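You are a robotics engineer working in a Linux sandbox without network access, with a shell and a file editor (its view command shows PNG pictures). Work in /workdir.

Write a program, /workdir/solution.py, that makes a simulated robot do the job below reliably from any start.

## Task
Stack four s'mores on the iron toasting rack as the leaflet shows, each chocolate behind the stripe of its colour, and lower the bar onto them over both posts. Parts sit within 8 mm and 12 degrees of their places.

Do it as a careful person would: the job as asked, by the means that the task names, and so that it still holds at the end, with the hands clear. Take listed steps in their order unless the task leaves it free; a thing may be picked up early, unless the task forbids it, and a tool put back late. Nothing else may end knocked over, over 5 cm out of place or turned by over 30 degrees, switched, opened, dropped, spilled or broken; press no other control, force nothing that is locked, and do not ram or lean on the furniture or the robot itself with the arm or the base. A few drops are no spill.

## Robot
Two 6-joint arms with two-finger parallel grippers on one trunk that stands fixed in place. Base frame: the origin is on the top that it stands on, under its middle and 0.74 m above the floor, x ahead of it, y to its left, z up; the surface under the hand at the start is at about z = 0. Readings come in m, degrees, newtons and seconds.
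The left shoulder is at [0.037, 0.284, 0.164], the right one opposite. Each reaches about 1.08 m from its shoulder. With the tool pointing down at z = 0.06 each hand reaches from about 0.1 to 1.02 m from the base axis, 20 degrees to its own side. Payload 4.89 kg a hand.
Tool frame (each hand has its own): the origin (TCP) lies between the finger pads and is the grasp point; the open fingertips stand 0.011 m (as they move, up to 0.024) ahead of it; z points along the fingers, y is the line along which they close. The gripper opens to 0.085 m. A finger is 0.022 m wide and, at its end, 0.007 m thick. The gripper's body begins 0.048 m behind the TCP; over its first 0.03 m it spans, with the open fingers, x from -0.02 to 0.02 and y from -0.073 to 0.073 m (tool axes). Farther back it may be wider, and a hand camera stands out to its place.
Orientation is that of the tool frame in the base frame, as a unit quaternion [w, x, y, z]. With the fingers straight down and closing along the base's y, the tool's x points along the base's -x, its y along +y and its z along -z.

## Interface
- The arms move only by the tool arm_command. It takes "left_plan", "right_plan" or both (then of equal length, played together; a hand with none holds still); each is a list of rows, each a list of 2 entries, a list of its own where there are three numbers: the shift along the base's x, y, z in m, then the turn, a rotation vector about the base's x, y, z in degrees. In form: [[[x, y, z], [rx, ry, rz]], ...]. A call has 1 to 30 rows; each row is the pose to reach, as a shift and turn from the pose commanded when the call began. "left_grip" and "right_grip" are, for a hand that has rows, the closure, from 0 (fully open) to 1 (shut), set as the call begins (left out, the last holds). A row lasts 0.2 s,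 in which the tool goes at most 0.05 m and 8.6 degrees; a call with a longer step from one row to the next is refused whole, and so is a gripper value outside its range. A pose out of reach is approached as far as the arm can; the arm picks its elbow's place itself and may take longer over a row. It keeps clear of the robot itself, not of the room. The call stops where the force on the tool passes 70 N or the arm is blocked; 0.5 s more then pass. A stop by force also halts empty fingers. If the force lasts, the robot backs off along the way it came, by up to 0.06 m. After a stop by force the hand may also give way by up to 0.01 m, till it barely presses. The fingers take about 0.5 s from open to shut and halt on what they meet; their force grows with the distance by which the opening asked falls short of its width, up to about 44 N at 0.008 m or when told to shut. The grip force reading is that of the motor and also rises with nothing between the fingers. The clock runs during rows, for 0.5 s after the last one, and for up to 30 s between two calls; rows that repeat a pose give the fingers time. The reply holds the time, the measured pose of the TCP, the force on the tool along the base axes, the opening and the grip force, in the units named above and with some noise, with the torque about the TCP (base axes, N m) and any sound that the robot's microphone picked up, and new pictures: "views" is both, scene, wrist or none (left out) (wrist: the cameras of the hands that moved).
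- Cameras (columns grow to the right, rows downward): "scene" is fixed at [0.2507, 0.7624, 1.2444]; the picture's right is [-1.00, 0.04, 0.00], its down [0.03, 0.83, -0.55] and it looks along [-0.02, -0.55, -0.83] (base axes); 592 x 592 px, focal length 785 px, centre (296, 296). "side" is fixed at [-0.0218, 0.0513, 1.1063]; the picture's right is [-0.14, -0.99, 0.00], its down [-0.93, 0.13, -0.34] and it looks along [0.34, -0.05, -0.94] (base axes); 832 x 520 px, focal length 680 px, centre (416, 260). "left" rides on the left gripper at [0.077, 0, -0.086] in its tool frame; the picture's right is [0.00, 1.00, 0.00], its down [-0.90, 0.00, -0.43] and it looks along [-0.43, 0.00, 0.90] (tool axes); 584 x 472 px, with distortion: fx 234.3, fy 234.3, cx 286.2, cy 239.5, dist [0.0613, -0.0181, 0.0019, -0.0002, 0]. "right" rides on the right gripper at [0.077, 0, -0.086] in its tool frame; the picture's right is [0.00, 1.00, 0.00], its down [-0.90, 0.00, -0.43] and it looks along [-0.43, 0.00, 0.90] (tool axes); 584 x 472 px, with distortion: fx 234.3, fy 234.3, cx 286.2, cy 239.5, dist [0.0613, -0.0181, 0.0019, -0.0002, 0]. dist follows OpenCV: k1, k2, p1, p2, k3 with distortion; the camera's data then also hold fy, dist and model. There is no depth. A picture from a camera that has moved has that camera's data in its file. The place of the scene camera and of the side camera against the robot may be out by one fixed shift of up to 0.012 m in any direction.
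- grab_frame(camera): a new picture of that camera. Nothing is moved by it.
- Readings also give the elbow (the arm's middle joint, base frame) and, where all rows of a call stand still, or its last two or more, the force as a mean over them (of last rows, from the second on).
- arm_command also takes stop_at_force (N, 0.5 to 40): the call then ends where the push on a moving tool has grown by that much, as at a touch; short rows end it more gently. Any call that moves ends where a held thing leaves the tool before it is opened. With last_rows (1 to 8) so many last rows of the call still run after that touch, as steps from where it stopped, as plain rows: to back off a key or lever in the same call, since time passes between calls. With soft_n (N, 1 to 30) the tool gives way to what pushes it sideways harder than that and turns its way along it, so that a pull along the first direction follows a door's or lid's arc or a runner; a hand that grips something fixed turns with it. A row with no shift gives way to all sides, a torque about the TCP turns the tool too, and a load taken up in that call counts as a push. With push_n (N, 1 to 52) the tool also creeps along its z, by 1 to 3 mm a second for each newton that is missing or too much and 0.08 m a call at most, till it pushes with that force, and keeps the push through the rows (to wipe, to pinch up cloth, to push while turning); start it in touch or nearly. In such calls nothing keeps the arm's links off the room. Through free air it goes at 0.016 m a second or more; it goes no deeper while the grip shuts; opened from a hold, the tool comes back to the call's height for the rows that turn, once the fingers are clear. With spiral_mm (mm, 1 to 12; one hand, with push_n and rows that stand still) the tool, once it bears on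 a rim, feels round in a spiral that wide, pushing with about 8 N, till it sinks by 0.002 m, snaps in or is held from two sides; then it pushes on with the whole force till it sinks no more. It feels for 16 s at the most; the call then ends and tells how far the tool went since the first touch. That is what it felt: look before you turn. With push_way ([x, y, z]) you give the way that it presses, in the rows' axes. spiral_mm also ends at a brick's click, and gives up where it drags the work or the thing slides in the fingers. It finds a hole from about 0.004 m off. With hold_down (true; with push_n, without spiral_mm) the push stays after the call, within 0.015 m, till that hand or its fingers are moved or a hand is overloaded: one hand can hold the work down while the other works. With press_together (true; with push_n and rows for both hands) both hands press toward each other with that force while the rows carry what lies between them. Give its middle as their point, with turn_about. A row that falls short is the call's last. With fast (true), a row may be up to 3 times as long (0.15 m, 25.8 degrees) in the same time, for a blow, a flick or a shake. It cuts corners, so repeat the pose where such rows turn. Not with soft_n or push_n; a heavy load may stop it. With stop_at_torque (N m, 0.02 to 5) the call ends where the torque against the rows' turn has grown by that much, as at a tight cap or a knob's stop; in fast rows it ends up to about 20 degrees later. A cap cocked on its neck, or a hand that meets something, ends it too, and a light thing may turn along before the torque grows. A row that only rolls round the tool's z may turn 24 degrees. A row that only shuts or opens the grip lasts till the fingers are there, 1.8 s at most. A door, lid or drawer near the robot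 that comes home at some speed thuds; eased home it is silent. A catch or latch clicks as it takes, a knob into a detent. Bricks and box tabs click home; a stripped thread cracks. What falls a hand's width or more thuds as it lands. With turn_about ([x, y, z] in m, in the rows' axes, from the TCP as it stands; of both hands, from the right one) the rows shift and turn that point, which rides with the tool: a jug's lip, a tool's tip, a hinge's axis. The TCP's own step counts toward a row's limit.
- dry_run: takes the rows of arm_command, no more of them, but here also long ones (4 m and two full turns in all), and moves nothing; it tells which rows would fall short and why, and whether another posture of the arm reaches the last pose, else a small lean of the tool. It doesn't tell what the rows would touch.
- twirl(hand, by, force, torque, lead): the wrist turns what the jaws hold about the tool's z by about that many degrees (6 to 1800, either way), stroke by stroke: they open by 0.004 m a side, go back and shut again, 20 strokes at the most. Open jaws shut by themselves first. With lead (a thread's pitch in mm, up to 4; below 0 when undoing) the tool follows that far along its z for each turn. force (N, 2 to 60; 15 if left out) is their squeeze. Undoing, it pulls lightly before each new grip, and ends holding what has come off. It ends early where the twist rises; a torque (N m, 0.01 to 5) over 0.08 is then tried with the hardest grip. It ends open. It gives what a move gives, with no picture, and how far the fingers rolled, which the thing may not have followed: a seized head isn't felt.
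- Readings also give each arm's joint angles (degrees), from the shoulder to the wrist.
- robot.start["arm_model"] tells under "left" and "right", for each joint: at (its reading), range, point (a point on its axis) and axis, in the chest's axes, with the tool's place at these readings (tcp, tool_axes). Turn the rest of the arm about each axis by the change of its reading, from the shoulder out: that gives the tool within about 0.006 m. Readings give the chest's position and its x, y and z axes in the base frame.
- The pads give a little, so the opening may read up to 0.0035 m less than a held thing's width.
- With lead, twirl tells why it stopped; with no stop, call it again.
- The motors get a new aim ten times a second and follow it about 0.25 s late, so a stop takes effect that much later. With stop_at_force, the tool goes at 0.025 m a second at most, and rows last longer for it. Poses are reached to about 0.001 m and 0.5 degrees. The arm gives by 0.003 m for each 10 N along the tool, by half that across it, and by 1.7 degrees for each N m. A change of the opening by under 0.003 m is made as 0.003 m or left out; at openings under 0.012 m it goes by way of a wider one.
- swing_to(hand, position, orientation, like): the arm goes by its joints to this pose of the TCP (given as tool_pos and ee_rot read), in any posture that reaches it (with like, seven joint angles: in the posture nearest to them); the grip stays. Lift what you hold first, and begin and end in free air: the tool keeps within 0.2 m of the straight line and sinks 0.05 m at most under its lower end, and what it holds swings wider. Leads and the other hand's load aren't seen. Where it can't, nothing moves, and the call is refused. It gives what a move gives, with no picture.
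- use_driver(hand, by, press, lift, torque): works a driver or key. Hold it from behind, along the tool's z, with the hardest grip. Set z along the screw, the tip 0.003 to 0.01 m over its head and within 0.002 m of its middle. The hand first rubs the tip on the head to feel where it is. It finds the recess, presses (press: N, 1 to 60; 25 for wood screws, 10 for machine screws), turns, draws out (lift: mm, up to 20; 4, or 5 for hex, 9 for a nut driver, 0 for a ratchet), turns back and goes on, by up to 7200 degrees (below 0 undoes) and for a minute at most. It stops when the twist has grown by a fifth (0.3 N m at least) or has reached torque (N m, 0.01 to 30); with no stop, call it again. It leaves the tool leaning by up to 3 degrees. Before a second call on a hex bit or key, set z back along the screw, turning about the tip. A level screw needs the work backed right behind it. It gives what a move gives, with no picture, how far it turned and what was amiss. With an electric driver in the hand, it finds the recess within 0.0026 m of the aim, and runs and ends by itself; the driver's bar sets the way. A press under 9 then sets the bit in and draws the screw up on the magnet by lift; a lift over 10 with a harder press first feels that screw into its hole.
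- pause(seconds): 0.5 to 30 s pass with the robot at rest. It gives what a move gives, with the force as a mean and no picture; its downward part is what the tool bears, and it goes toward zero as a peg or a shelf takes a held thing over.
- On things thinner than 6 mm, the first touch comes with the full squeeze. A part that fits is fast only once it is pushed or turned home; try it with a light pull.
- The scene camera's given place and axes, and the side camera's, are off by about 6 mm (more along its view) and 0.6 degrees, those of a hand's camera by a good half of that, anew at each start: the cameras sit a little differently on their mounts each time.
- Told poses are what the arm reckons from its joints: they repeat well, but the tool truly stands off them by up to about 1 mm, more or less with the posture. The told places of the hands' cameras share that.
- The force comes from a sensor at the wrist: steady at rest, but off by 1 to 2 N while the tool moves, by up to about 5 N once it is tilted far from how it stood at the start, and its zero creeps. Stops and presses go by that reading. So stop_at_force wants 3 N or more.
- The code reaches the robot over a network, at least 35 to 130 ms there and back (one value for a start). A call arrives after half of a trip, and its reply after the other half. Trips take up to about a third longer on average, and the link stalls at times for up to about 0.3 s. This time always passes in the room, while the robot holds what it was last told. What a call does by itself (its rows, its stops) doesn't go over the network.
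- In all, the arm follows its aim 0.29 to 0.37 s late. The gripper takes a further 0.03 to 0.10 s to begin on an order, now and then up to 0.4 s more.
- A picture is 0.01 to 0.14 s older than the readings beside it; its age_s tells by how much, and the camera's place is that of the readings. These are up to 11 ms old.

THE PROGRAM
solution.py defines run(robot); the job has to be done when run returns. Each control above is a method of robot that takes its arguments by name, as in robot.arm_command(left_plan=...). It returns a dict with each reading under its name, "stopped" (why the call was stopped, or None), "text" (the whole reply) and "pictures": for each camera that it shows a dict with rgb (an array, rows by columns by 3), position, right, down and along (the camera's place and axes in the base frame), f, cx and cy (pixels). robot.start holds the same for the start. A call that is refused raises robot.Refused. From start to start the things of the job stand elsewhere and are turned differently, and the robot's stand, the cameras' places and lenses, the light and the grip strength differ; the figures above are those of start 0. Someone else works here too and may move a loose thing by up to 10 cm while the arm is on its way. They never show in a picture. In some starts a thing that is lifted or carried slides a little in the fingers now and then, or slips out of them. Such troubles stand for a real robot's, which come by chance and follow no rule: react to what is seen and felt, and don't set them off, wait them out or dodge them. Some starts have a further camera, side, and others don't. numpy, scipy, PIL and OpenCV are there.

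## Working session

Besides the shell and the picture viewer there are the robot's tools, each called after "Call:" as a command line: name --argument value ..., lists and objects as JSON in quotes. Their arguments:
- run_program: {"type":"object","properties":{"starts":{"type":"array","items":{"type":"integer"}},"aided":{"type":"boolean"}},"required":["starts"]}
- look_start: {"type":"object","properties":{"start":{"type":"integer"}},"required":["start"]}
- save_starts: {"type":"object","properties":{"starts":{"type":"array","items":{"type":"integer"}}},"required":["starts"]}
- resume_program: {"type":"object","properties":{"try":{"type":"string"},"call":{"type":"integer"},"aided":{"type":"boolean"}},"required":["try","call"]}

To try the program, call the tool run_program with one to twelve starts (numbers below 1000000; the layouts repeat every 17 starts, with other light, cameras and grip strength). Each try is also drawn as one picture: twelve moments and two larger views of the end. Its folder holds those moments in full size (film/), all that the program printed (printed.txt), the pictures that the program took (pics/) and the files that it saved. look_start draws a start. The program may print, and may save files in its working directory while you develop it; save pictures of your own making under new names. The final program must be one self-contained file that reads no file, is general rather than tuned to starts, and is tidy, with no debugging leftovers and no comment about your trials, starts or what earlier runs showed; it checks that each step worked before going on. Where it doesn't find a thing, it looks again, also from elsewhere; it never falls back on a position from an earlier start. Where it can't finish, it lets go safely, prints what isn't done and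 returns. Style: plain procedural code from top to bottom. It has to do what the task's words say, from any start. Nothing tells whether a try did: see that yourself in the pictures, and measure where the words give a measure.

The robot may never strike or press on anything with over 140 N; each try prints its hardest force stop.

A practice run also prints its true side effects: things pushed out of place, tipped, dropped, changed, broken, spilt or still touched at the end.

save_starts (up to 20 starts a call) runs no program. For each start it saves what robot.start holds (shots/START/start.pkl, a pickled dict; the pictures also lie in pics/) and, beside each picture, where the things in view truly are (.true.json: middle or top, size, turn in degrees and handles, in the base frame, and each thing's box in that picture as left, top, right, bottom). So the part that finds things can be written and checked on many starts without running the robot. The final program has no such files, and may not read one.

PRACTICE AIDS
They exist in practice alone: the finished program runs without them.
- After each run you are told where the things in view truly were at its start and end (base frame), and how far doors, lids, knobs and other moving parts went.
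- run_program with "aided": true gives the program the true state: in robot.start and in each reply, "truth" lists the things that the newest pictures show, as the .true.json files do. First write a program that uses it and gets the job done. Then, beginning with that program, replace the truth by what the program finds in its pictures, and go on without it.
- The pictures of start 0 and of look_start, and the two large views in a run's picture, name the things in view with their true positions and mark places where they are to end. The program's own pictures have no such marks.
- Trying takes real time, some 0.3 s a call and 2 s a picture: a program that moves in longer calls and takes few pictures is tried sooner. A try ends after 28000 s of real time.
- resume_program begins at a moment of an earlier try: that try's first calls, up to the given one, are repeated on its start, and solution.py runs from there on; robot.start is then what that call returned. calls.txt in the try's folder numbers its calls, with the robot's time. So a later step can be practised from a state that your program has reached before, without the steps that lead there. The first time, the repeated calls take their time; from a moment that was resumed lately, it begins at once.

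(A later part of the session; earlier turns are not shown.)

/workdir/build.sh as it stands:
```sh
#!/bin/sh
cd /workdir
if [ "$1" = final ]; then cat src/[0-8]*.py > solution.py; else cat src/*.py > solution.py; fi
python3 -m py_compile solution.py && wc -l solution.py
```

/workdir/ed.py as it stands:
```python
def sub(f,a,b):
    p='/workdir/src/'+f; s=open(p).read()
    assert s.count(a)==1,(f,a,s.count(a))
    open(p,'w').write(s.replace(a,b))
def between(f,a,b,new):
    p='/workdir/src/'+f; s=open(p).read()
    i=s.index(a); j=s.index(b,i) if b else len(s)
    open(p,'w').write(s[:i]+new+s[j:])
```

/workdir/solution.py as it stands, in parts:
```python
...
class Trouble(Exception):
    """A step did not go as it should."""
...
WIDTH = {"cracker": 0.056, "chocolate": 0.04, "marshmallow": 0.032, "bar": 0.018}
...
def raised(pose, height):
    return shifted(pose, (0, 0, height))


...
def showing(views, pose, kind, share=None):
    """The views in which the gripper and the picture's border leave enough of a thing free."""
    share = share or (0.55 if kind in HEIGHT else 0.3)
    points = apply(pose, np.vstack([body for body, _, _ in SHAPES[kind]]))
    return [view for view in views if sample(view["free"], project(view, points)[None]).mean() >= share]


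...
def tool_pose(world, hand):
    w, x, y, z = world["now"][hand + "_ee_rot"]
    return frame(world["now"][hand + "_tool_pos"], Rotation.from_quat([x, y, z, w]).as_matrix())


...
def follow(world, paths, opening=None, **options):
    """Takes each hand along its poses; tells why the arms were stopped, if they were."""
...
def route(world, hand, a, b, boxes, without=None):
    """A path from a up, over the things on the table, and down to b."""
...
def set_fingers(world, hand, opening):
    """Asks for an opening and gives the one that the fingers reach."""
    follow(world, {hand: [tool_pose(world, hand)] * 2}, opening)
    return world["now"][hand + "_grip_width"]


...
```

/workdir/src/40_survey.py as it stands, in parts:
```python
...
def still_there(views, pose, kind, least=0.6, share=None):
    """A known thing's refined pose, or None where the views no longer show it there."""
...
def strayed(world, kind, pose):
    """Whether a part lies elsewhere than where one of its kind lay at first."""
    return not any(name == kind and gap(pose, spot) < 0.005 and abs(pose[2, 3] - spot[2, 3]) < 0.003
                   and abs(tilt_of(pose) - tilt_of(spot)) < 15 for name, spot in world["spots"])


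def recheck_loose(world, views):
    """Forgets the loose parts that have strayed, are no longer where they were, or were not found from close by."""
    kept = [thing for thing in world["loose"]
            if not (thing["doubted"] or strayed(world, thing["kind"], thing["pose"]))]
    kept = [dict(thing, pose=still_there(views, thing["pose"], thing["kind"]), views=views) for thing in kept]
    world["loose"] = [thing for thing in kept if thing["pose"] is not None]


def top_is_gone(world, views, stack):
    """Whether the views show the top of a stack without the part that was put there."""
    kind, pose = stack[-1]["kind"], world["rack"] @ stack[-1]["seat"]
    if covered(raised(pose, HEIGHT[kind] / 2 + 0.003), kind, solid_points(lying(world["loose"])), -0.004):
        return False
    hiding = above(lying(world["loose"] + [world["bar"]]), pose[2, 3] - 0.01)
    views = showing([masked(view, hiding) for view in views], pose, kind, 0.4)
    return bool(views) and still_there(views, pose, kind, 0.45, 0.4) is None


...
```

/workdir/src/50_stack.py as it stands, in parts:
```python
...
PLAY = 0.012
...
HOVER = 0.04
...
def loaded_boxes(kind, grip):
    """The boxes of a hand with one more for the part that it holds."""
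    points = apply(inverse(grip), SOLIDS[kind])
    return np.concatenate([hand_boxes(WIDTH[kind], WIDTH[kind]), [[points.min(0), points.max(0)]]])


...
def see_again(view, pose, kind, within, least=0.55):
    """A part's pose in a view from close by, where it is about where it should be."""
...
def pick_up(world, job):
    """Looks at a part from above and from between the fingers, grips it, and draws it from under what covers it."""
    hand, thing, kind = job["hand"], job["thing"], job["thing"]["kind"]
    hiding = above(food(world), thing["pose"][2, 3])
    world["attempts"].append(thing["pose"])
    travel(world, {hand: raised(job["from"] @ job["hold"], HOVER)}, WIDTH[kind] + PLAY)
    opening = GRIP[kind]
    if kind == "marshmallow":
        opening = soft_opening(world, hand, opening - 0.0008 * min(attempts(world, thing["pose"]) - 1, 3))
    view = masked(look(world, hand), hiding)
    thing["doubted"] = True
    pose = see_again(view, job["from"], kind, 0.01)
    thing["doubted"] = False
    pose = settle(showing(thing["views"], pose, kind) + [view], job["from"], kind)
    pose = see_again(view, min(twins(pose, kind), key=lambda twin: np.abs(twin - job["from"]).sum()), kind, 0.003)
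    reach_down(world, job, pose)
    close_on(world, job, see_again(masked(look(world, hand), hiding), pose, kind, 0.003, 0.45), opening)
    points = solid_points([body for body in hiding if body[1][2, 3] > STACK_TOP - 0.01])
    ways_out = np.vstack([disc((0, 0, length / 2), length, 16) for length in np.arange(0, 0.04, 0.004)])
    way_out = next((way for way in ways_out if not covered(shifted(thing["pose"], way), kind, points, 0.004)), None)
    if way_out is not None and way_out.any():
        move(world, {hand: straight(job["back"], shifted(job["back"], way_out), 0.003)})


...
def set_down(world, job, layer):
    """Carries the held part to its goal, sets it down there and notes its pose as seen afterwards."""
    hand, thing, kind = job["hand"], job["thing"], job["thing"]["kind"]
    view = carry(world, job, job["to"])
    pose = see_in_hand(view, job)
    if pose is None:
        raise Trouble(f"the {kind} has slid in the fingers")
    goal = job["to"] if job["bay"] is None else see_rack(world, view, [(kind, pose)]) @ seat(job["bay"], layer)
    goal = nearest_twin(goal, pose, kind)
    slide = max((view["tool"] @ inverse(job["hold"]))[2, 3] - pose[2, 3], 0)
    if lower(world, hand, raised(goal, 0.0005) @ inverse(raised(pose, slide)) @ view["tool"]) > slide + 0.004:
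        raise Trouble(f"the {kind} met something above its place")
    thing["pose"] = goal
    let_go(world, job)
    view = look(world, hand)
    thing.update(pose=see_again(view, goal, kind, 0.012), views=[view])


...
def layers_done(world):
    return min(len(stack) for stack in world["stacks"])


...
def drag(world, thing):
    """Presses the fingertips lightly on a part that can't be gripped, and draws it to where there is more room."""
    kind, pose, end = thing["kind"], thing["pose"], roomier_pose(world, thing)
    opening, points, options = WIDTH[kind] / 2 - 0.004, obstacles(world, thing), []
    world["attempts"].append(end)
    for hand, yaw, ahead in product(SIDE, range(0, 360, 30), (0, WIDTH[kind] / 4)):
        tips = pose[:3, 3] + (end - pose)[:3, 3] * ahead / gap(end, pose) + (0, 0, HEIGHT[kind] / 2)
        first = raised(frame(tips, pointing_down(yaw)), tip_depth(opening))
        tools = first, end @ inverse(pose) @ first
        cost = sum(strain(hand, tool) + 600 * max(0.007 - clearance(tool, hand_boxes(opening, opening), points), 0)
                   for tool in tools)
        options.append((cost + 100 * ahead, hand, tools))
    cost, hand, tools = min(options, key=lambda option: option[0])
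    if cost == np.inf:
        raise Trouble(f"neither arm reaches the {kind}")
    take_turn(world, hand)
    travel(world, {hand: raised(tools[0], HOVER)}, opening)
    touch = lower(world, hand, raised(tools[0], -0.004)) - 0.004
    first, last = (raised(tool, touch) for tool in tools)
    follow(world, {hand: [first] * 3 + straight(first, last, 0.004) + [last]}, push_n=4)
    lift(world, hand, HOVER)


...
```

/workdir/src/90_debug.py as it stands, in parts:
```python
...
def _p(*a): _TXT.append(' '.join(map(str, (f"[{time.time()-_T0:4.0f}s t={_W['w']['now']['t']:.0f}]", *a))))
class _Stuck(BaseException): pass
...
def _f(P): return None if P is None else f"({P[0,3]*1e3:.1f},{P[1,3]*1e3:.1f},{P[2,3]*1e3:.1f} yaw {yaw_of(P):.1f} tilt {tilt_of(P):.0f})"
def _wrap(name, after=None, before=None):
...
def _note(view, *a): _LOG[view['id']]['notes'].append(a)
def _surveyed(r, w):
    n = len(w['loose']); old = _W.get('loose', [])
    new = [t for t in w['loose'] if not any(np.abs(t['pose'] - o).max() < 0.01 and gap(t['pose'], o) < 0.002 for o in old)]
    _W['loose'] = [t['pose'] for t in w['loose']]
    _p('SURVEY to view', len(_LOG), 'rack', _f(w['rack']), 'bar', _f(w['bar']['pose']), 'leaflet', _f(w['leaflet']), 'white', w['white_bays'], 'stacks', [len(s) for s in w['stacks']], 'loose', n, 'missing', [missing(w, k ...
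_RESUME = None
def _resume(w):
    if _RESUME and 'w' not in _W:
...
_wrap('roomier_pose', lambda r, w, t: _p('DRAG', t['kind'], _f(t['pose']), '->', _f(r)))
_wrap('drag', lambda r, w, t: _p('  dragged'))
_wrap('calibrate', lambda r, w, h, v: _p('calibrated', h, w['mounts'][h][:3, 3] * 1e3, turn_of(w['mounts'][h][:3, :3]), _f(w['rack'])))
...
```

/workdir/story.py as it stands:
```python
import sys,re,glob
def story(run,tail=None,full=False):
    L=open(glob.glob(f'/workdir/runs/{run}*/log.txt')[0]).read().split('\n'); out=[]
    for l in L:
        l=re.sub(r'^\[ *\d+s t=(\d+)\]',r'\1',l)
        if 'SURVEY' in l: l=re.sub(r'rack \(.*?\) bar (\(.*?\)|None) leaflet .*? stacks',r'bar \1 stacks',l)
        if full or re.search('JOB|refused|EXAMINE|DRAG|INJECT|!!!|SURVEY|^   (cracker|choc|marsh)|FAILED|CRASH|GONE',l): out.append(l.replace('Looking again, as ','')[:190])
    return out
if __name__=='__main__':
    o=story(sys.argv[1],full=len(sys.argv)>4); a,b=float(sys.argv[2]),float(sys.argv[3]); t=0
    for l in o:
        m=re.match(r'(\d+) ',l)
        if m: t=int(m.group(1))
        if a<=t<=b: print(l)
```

```bash
cd /workdir && python3 story.py 020_start114 0 900 f | head -70
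```

```text
708 EXAMINE chocolate [387.6 139.5   9.4] view 12 missing 0 (387.6,139.4,8.6 yaw 50.7 tilt 7)  TRUTH-est [0.4 0.6 1.4] yaw 0.3 tilt 5
708 SURVEY to view 12 bar (361.8,-9.7,0.0 yaw 88.8 tilt 0) stacks [2, 2, 2, 1] loose 9 missing [0, 0, 0] 
   cracker (252.7,-275.8,18.2 yaw 5.0 tilt 0) 44
   cracker (253.5,358.8,18.2 yaw -0.3 tilt 0) 66
   cracker (255.8,-360.5,18.2 yaw 6.6 tilt 0) 103
   cracker (247.0,275.9,18.2 yaw 3.9 tilt 0) 88
   marshmallow (469.0,37.2,15.0 yaw -4.0 tilt 0) 109
   marshmallow (440.9,-100.3,23.0 yaw 2.7 tilt 0) 105
   marshmallow (460.2,-462.0,15.0 yaw -1.3 tilt 0) 161
   marshmallow (148.0,-19.2,15.0 yaw 1.6 tilt 0) 138
   chocolate (387.6,139.4,8.6 yaw 50.7 tilt 7) 167
708 JOB left chocolate (387.6,139.4,8.6 yaw -39.7 tilt 7) -> bay 3 (274.5,-122.7,16.0 yaw 89.0 tilt 0) lean 12 hold [ 4.6  0.  21.2]
724   see 12 [ 0.5 -0.2  0. ] yaw 0.8 like 0.79  TRUTH-est [-0.1  0.8  1.4] yaw -0.0 tilt 5
724   see 12 [ 0.4 -0.2  0. ] yaw 0.7 like 0.79  TRUTH-est [-0.1  0.8  1.3] yaw -0.0 tilt 5
730   lowered: left -0.3  off [-0.1  0.1 -0.3] F [0.3, -0.1, -0.1] T [0.01, 0.05, 0.01]
730   see 13 [0.  0.4 0. ] yaw -0.7 like 0.69  TRUTH-est [-0.1  0.4  1.3] yaw 0.7 tilt 5
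732   gripped 37.5 0.04 8.1 F [0.5, -0.1, 0.5]
740   in hand 14 [0.1 1.5 0. ] tilt 0.2 like 0.72 grip 8.2  TRUTH-est [ 0.9 -0.2  2.2] yaw 1.1 tilt 3
740   rack [-0.2 -0.1  0. ] 0.02 like 0.96
746   lowered: left -0.1  off [-0.3 -0.4 -0.1] F [-0.3, -0.5, 0.5] T [0.12, -0.04, 0.03]
749   see 15 [ 0.5 -1.3  0. ] yaw 0.6 like 0.78  TRUTH-est [1.1 1.1 0. ] yaw 0.3 tilt 0
774 SURVEY to view 24 bar (362.0,-9.9,0.0 yaw 88.8 tilt 0) stacks [2, 2, 2, 2] loose 8 missing [0, 0, 0] 
782 JOB left marshmallow (469.2,37.3,15.0 yaw -4.0 tilt 0) -> bay 0 (278.6,117.3,34.5 yaw -91.0 tilt 0) lean 0 hold [-0.   0.  18.2]
792   soft 29.5
792   see 24 [0.2 0.3 0. ] yaw 0.0 like 0.98  TRUTH-est [-0.5  0.3  0. ] yaw 40.0 tilt 0
792   see 24 [0.2 0.1 0. ] yaw 0.0 like 0.98  TRUTH-est [-0.5  0.4  0. ] yaw 42.9 tilt 0
798   lowered: left -0.8  off [ 0.5  0.3 -0.8] F [0.0, -0.5, 0.2] T [0.07, 0.01, 0.01]
798   see 25 [-0.7 -0.1  0. ] yaw 0.0 like 0.94  TRUTH-est [0.2 0.5 0. ] yaw 42.9 tilt 0
800   gripped 29.5 0.0296 1.1 F [0.2, -0.5, 0.5]
805   in hand 26 [0. 0. 0.] tilt 0.2 like 0.68 grip 1.0  TRUTH-est [-0.6 -0.4  0.5] yaw 42.7 tilt 0
805   rack [0.2 0.2 0. ] 0.01 like 0.96
811   lowered: left 0.4  off [-0.1 -0.3  0.4] F [0.1, -0.7, -0.2] T [0.1, 0.01, 0.01]
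814   see 27 [ 0.5 -0.4  0. ] yaw 0.0 like 0.93  TRUTH-est [-0.3 -0.   0.5] yaw 42.7 tilt 0
814 JOB left marshmallow (441.0,-100.2,23.0 yaw 2.7 tilt 0) -> bay 1 (277.3,37.3,34.5 yaw -91.0 tilt 0) lean 0 hold [-0.   0.  18.2]
827   soft 29.9
827   see 28 [ 0.2 -0.1  0. ] yaw 0.0 like 0.98  TRUTH-est [-0.2  0.3  0. ] yaw 5.3 tilt 0
827   see 28 [ 0.2 -0.   0. ] yaw 0.0 like 0.98  TRUTH-est [-0.2  0.3  0. ] yaw 5.8 tilt 0
833   lowered: left -0.2  off [-0.1 -0.3 -0.2] F [0.4, -0.5, 0.1] T [0.06, 0.07, 0.0]
833   see 29 [-0.4  0.2  0. ] yaw 0.0 like 0.96  TRUTH-est [0.2 0.1 0. ] yaw 5.8 tilt 0
834   gripped 29.9 0.03 1.6 F [0.6, -0.7, 0.2]
840   in hand 30 [0. 0. 0.] tilt 0.2 like 0.82 grip 1.7  TRUTH-est [ 0.7 -0.2 -0.1] yaw 6.7 tilt 1
840   rack [0.1 0.1 0. ] 0.03 like 0.94
846   lowered: left -0.2  off [ 0.3  0.3 -0.2] F [0.2, -0.4, 0.2] T [0.06, 0.03, 0.01]
849   see 31 [ 0.2 -0.4  0. ] yaw 0.0 like 0.86  TRUTH-est [-0.6 -0.   0.5] yaw 6.7 tilt 0
849 JOB left marshmallow (148.3,-19.3,15.0 yaw -178.4 tilt 0) -> bay 3 (274.5,-122.7,34.5 yaw -91.0 tilt 0) lean 0 hold [-0.   0.  18.2]
858   soft 29.0
858   see 32 [0.2 0.  0. ] yaw 0.0 like 0.91  TRUTH-est [-0.6  1.3  0. ] yaw 15.4 tilt 0
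858   see 32 [ 0.1 -0.   0. ] yaw 0.0 like 0.90  TRUTH-est [-0.5  1.3  0. ] yaw 13.5 tilt 0
864   lowered: left 0.1  off [ 0.2 -0.2  0.1] F [0.3, -0.9, -0.3] T [0.13, 0.04, 0.01]
864   see 33 [1.1 0.  0. ] yaw 0.0 like 0.94  TRUTH-est [-1.7  1.3  0. ] yaw 13.5 tilt 0
866   gripped 29.0 0.0296 1.6 F [0.4, -0.5, 0.3]
871   in hand 34 [0. 0. 0.] tilt 0.5 like 0.69 grip 1.6  TRUTH-est [-0.2 -0.8  0.5] yaw 12.6 tilt 0
871   rack [0.7 0.1 0. ] 0.03 like 0.95
877   lowered: left -0.2  off [-0.2 -0.5 -0.2] F [0.6, -0.8, 0.0] T [0.1, 0.08, 0.01]
880   see 35 [ 0.3 -2.   0. ] yaw 0.0 like 0.75  TRUTH-est [-0.6  0.6  0.5] yaw 12.6 tilt 0
889 JOB right marshmallow (460.1,-461.9,15.0 yaw -1.3 tilt 0) -> bay 2 (275.9,-42.7,34.5 yaw -91.0 tilt 0) lean 0 hold [-0.   0.  18.2]
```

Call:
resume_program --try "019_start104" --call 254 --aided true

```text
start 104: the program ran to its end; ended at 1674 s after 430 calls; force stops 0; side effects: none; picture: runs/021_start104/film.png
truly, at the start (base frame, m): iron toasting rack middle [0.27, 0.1, 0.038], turned -90.0 degrees; graham cracker middle [0.347, 0.363, 0.018], turned -94.0 degrees; graham cracker middle [0.339, 0.461, 0.018], turned -104.0 degrees; graham cracker middle [0.252, 0.371, 0.018], turned -106.0 degrees; graham cracker middle [0.257, 0.449, 0.018], turned -91.0 degrees; graham cracker middle [0.334, -0.166, 0.018], turned -94.0 degrees; graham cracker middle [0.342, -0.263, 0.018], turned -97.0 degrees; graham cracker middle [0.246, -0.167, 0.018], turned -87.0 degrees; graham cracker middle [0.253, -0.259, 0.018], turned -91.0 degrees; milk chocolate square middle [0.434, 0.236, 0.019], turned -87.0 degrees; white chocolate square middle [0.433, 0.352, 0.019], turned -94.0 degrees; milk chocolate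 square middle [0.435, 0.294, 0.019], turned -90.0 degrees; white chocolate square middle [0.436, 0.412, 0.019], turned -91.0 degrees; marshmallow middle [0.476, -0.002, 0.019], turned 17.0 degrees; marshmallow middle [0.149, -0.064, 0.015], turned 167.0 degrees; marshmallow middle [0.068, -0.205, 0.015], turned -129.0 degrees
truly, at the end (base frame, m): iron toasting rack middle [0.27, 0.1, 0.038], turned -90.0 degrees; graham cracker middle [0.275, 0.221, 0.009], turned -90.0 degrees; graham cracker middle [0.275, 0.14, 0.052], turned 0.0 degrees; graham cracker middle [0.275, -0.021, 0.052], turned 180.0 degrees; graham cracker middle [0.275, 0.22, 0.052], turned -180.0 degrees; graham cracker middle [0.275, -0.019, 0.009], turned 89.0 degrees; graham cracker middle [0.274, 0.139, 0.009], turned -89.0 degrees; graham cracker middle [0.275, 0.06, 0.009], turned 0.0 degrees; graham cracker middle [0.275, 0.06, 0.052], turned -180.0 degrees; milk chocolate square middle [0.275, 0.221, 0.016], turned 1.0 degrees; white chocolate square middle [0.276, -0.02, 0.016], turned -91.0 degrees; milk chocolate square middle [0.277, 0.06, 0.016], turned 92.0 degrees; white chocolate square middle [0.275, 0.14, 0.016], turned 88.0 degrees; marshmallow middle [0.275, 0.221, 0.034], turned 103.0 degrees; marshmallow middle [0.275, 0.062, 0.034], turned 103.0 degrees; marshmallow middle [0.276, 0.14, 0.034], turned 56.0 degrees
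Looking again, as the arm was stopped in row 8 (right hand): the held thing left the tool; the commanded pose is now the measured one.
The four s'mores are stacked and the bar is on them.
```

```bash
cd /workdir && python3 story.py 021_start104 0 2000 | cut -c1-170| grep -v "^   " | head -50
```

```text
656 EXAMINE chocolate [406.  158.2   3.5] view 12 missing 0 (406.1,158.2,3.5 yaw 85.6 tilt 0)  TRUTH-est [-0.1 -0.2  0.5] yaw 0.4 tilt 0
718 EXAMINE marshmallow [  83.6 -124.1   20. ] view 16 missing 1 (406.1,158.2,3.5 yaw 85.6 tilt 0)  TRUTH-est [  69.9 -160.2   15.5] yaw 21.4 tilt 22
742 EXAMINE marshmallow [227.5 136.   20. ] view 19 missing 1 (406.1,158.2,3.5 yaw 85.6 tilt 0)  TRUTH-est [  69.9 -160.2   15.5] yaw 21.4 tilt 22
767 EXAMINE marshmallow [227.6 -16.   20. ] view 22 missing 1 (406.1,158.2,3.5 yaw 85.6 tilt 0)  TRUTH-est [  69.9 -160.2   15.5] yaw 21.4 tilt 22
842 EXAMINE chocolate [405.9 158.1   3.5] view 38 missing 0 (406.0,158.3,3.5 yaw 85.6 tilt 0)  TRUTH-est [-0.  -0.3  0.5] yaw 0.4 tilt 0
883 EXAMINE marshmallow [  69.4 -204.7   15. ] view 41 missing 0 (68.7,-204.9,15.0 yaw 4.0 tilt 0)  TRUTH-est [-0.7 -0.1  0. ] yaw -43.0 tilt 0
883 SURVEY to view 41 bar (366.3,121.7,0.0 yaw 86.8 tilt 0) stacks [1, 2, 2, 1] loose 10 missing [0, 0, 0] 
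883 JOB right chocolate (406.0,158.3,3.5 yaw 175.6 tilt 0) -> bay 3 (275.4,-19.7,16.0 yaw -90.0 tilt 0) lean 22 hold [ 8.4  0.  21.9]
977 EXAMINE marshmallow [  69.1 -205.1   15. ] view 56 missing 0 (68.8,-205.1,15.0 yaw 4.5 tilt 0)  TRUTH-est [-0.8  0.1  0. ] yaw -43.5 tilt 0
977 SURVEY to view 56 bar (366.2,121.6,0.0 yaw 86.8 tilt 0) stacks [1, 2, 2, 2] loose 9 missing [0, 0, 0] 
977 JOB left chocolate (434.4,236.7,18.5 yaw 3.3 tilt 0) -> bay 0 (275.2,220.2,16.0 yaw 90.0 tilt 0) lean 0 hold [-0.   0.  19.4]
1084 EXAMINE marshmallow [  79.5 -127.8   20. ] view 72 missing 1 (148.9,-64.4,15.0 yaw -0.6 tilt 0)  TRUTH-est [0.1 0.4 0. ] yaw -12.4 tilt 0
1108 EXAMINE marshmallow [227.5 136.2  20. ] view 75 missing 1 (148.9,-64.4,15.0 yaw -0.6 tilt 0)  TRUTH-est [0.1 0.4 0. ] yaw -12.4 tilt 0
1130 EXAMINE marshmallow [111.5 -75.8  20. ] view 77 missing 1 (148.9,-64.4,15.0 yaw -0.6 tilt 0)  TRUTH-est [0.1 0.4 0. ] yaw -12.4 tilt 0
1192 EXAMINE marshmallow [  69.3 -205.    15. ] view 92 missing 0 (68.8,-205.0,15.0 yaw -3.1 tilt 0)  TRUTH-est [-0.8  0.   0. ] yaw -35.9 tilt 0
1192 SURVEY to view 92 bar (366.3,121.7,0.0 yaw 86.8 tilt 0) stacks [2, 2, 2, 2] loose 8 missing [0, 0, 0] 
1192 JOB right marshmallow (68.8,-205.0,15.0 yaw 86.9 tilt 0) -> bay 1 (275.4,140.3,34.5 yaw -90.0 tilt 0) lean 12 hold [ 3.8  0.  17.8]
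1254 SURVEY to view 104 bar (366.2,121.5,0.0 yaw 86.8 tilt 0) stacks [2, 3, 2, 2] loose 7 missing [0, 0, 0] 
1260 JOB right marshmallow (149.0,-64.2,15.0 yaw 149.4 tilt 0) -> bay 2 (275.4,60.3,34.5 yaw 90.0 tilt 0) lean 0 hold [-0.   0.  18.2]
1283 !!! the arm was stopped in row 8 (right hand): the held thing left the tool; the commanded pose is now the measured one.
1318 SURVEY to view 114 bar (366.1,121.4,0.0 yaw 86.8 tilt 0) stacks [2, 3, 2, 2] loose 7 missing [0, 0, 0] 
1324 JOB right marshmallow (149.7,-63.5,15.0 yaw 153.0 tilt 0) -> bay 2 (275.3,60.2,34.5 yaw 90.0 tilt 0) lean 0 hold [-0.   0.  18.2]
1368 JOB left marshmallow (476.1,-2.0,18.7 yaw 0.6 tilt 27) -> bay 0 (275.3,220.2,34.5 yaw 90.0 tilt 0) lean 12 hold [-3.8  0.  17.8]
1406 JOB right marshmallow (132.9,-272.1,15.0 yaw 56.5 tilt 0) -> bay 3 (275.4,-19.8,34.5 yaw 90.0 tilt 0) lean 22 hold [ 6.8  0.  16.9]
1458 SURVEY to view 134 bar (366.3,121.4,0.0 yaw 86.8 tilt 0) stacks [3, 3, 3, 3] loose 4 missing [0, 0, 0] 
1464 JOB left cracker (339.5,461.3,18.2 yaw 166.0 tilt 0) -> bay 1 (275.4,140.3,52.8 yaw -90.0 tilt 0) lean 0 hold [-0.  0. 17.]
1508 JOB right cracker (253.3,-259.0,18.2 yaw -1.2 tilt 0) -> bay 2 (275.4,60.3,52.8 yaw -90.0 tilt 0) lean 12 hold [ 4.1  0.  18.9]
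1536 refused right cracker (257.3,449.2,18.2 yaw 89.0 tilt 0) -> bay 3 (275.5,-19.7,52.8 yaw -90.0 tilt 0) lean 0 hold [-0.  0. 17.]
1544 JOB left cracker (257.3,449.2,18.2 yaw -1.0 tilt 0) -> bay 0 (275.3,220.3,52.8 yaw -90.0 tilt 0) lean 12 hold [ 4.1  0.  18.9]
1572 JOB left cracker (251.8,370.7,18.2 yaw -16.7 tilt 0) -> bay 3 (275.5,-19.7,52.8 yaw -90.0 tilt 0) lean 12 hold [ 4.1  0.  18.9]
1622 SURVEY to view 158 bar (366.1,121.6,0.0 yaw 86.8 tilt 0) stacks [4, 4, 4, 4] loose 0 missing [0, 0, 0] 
1628 JOB left bar (366.1,121.6,0.0 yaw -93.2 tilt 0) -> bay None (275.2,100.3,56.0 yaw -90.0 tilt 0) lean 0 hold [-0.   0.  29.6]
1674 !!! The four s'mores are stacked and the bar is on them.
```

```bash
cd /workdir && cat > /tmp/a.py <<'E'
from ed import *
between('40_survey.py','def recheck_loose(','def top_is_gone','''def recheck_loose(world, views):
    """Forgets the loose parts that a hand has failed with, and those that the views show to be gone."""
    world["loose"] = [thing for thing in world["loose"] if not thing["doubted"] and (
        not showing(views, thing["pose"], thing["kind"]) or still_there(views, thing["pose"], thing["kind"]) is not None)]


''')
sub('50_stack.py','''    thing["doubted"] = True
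    pose = see_again(view, job["from"], kind, 0.01)
    thing["doubted"] = False
''','''    pose = see_again(view, job["from"], kind, 0.01)
''')
sub('50_stack.py','''    world["attempts"].append(thing["pose"])
''','''    world["attempts"].append(thing["pose"])
    thing["doubted"] = True
''')
sub('50_stack.py','''    world["attempts"].append(end)
''','''    world["attempts"].append(end)
    thing["doubted"] = True
''')
sub('50_stack.py','views=[view])','views=[view], doubted=False)')
sub('90_debug.py',"def _surveyed(r, w):\n","def _surveyed(r, w):\n    if time.time() - _T0 > _LIMIT: raise _Stuck()\n")
sub('90_debug.py',"_RESUME = None\n","_RESUME = None; _LIMIT = 5000\n")
sub('90_debug.py',"_wrap('drag', lambda r, w, t: _p('  dragged'))","""_wrap('follow', lambda r, w, p, o=None, **k: 'push_n' in k and _p('  PUSH', r, [(_f(tool_pose(w, h)), _f(q[-1]), w['now'][h + '_force']) for h, q in p.items()], w['now']['text'][:200]))""")
E
python3 - < /tmp/a.py; cat > exp/inject.py <<'E'

_SEED = 2; _FORCE = 0.25
_DROP = {0: (0.25, 1), 1: (0.55, 4), 2: (0.35, 2), 3: (0.55, 4), 4: (0.0, 1)}
_carry = carry
def _rng(world):
    return _W.setdefault('rng', np.random.default_rng(int(abs(world['robot'].start['right_tool_pos'][0]) * 1e5) + int(world['robot'].start['pictures']['left']['rgb'].sum()) + _SEED))
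def carry(world, job, goal):
    rng = _rng(world)
    hand, thing = job['hand'], job['thing']
    n = _W.setdefault('drops', {}); key = layers_done(world)
    if rng.random() > _DROP[key][0] or n.get(key, 0) >= _DROP[key][1]: return _carry(world, job, goal)
    n[key] = n.get(key, 0) + 1
    path = route(world, hand, tool_pose(world, hand), raised(goal @ job["hold"], HOVER), loaded_boxes(thing["kind"], job["hold"]), thing)
    if not path or len(path) < 6: return _carry(world, job, goal)
    k = int(rng.integers(4, len(path)))
    follow(world, {hand: path[:k]})
    follow(world, {hand: (path[k:] + path[-1:] * 3)[:3]}, WIDTH[thing['kind']] + 0.007)
    _p('INJECT', thing['kind'], k, len(path), _f(tool_pose(world, hand)))
    set_fingers(world, hand, WIDTH[thing['kind']] + PLAY)
    raise Trouble('injected drop')
_next_job = next_job
def next_job(world, things, layer):
    if len(things) == 1 and strayed(world, things[0]['kind'], things[0]['pose']) and _rng(world).random() < _FORCE:
        _p('INJECT forced drag'); return None
    return _next_job(world, things, layer)
E
./build.sh && cat exp/inject.py >> solution.py && python3 -m py_compile solution.py
```

```text
1705 solution.py
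```

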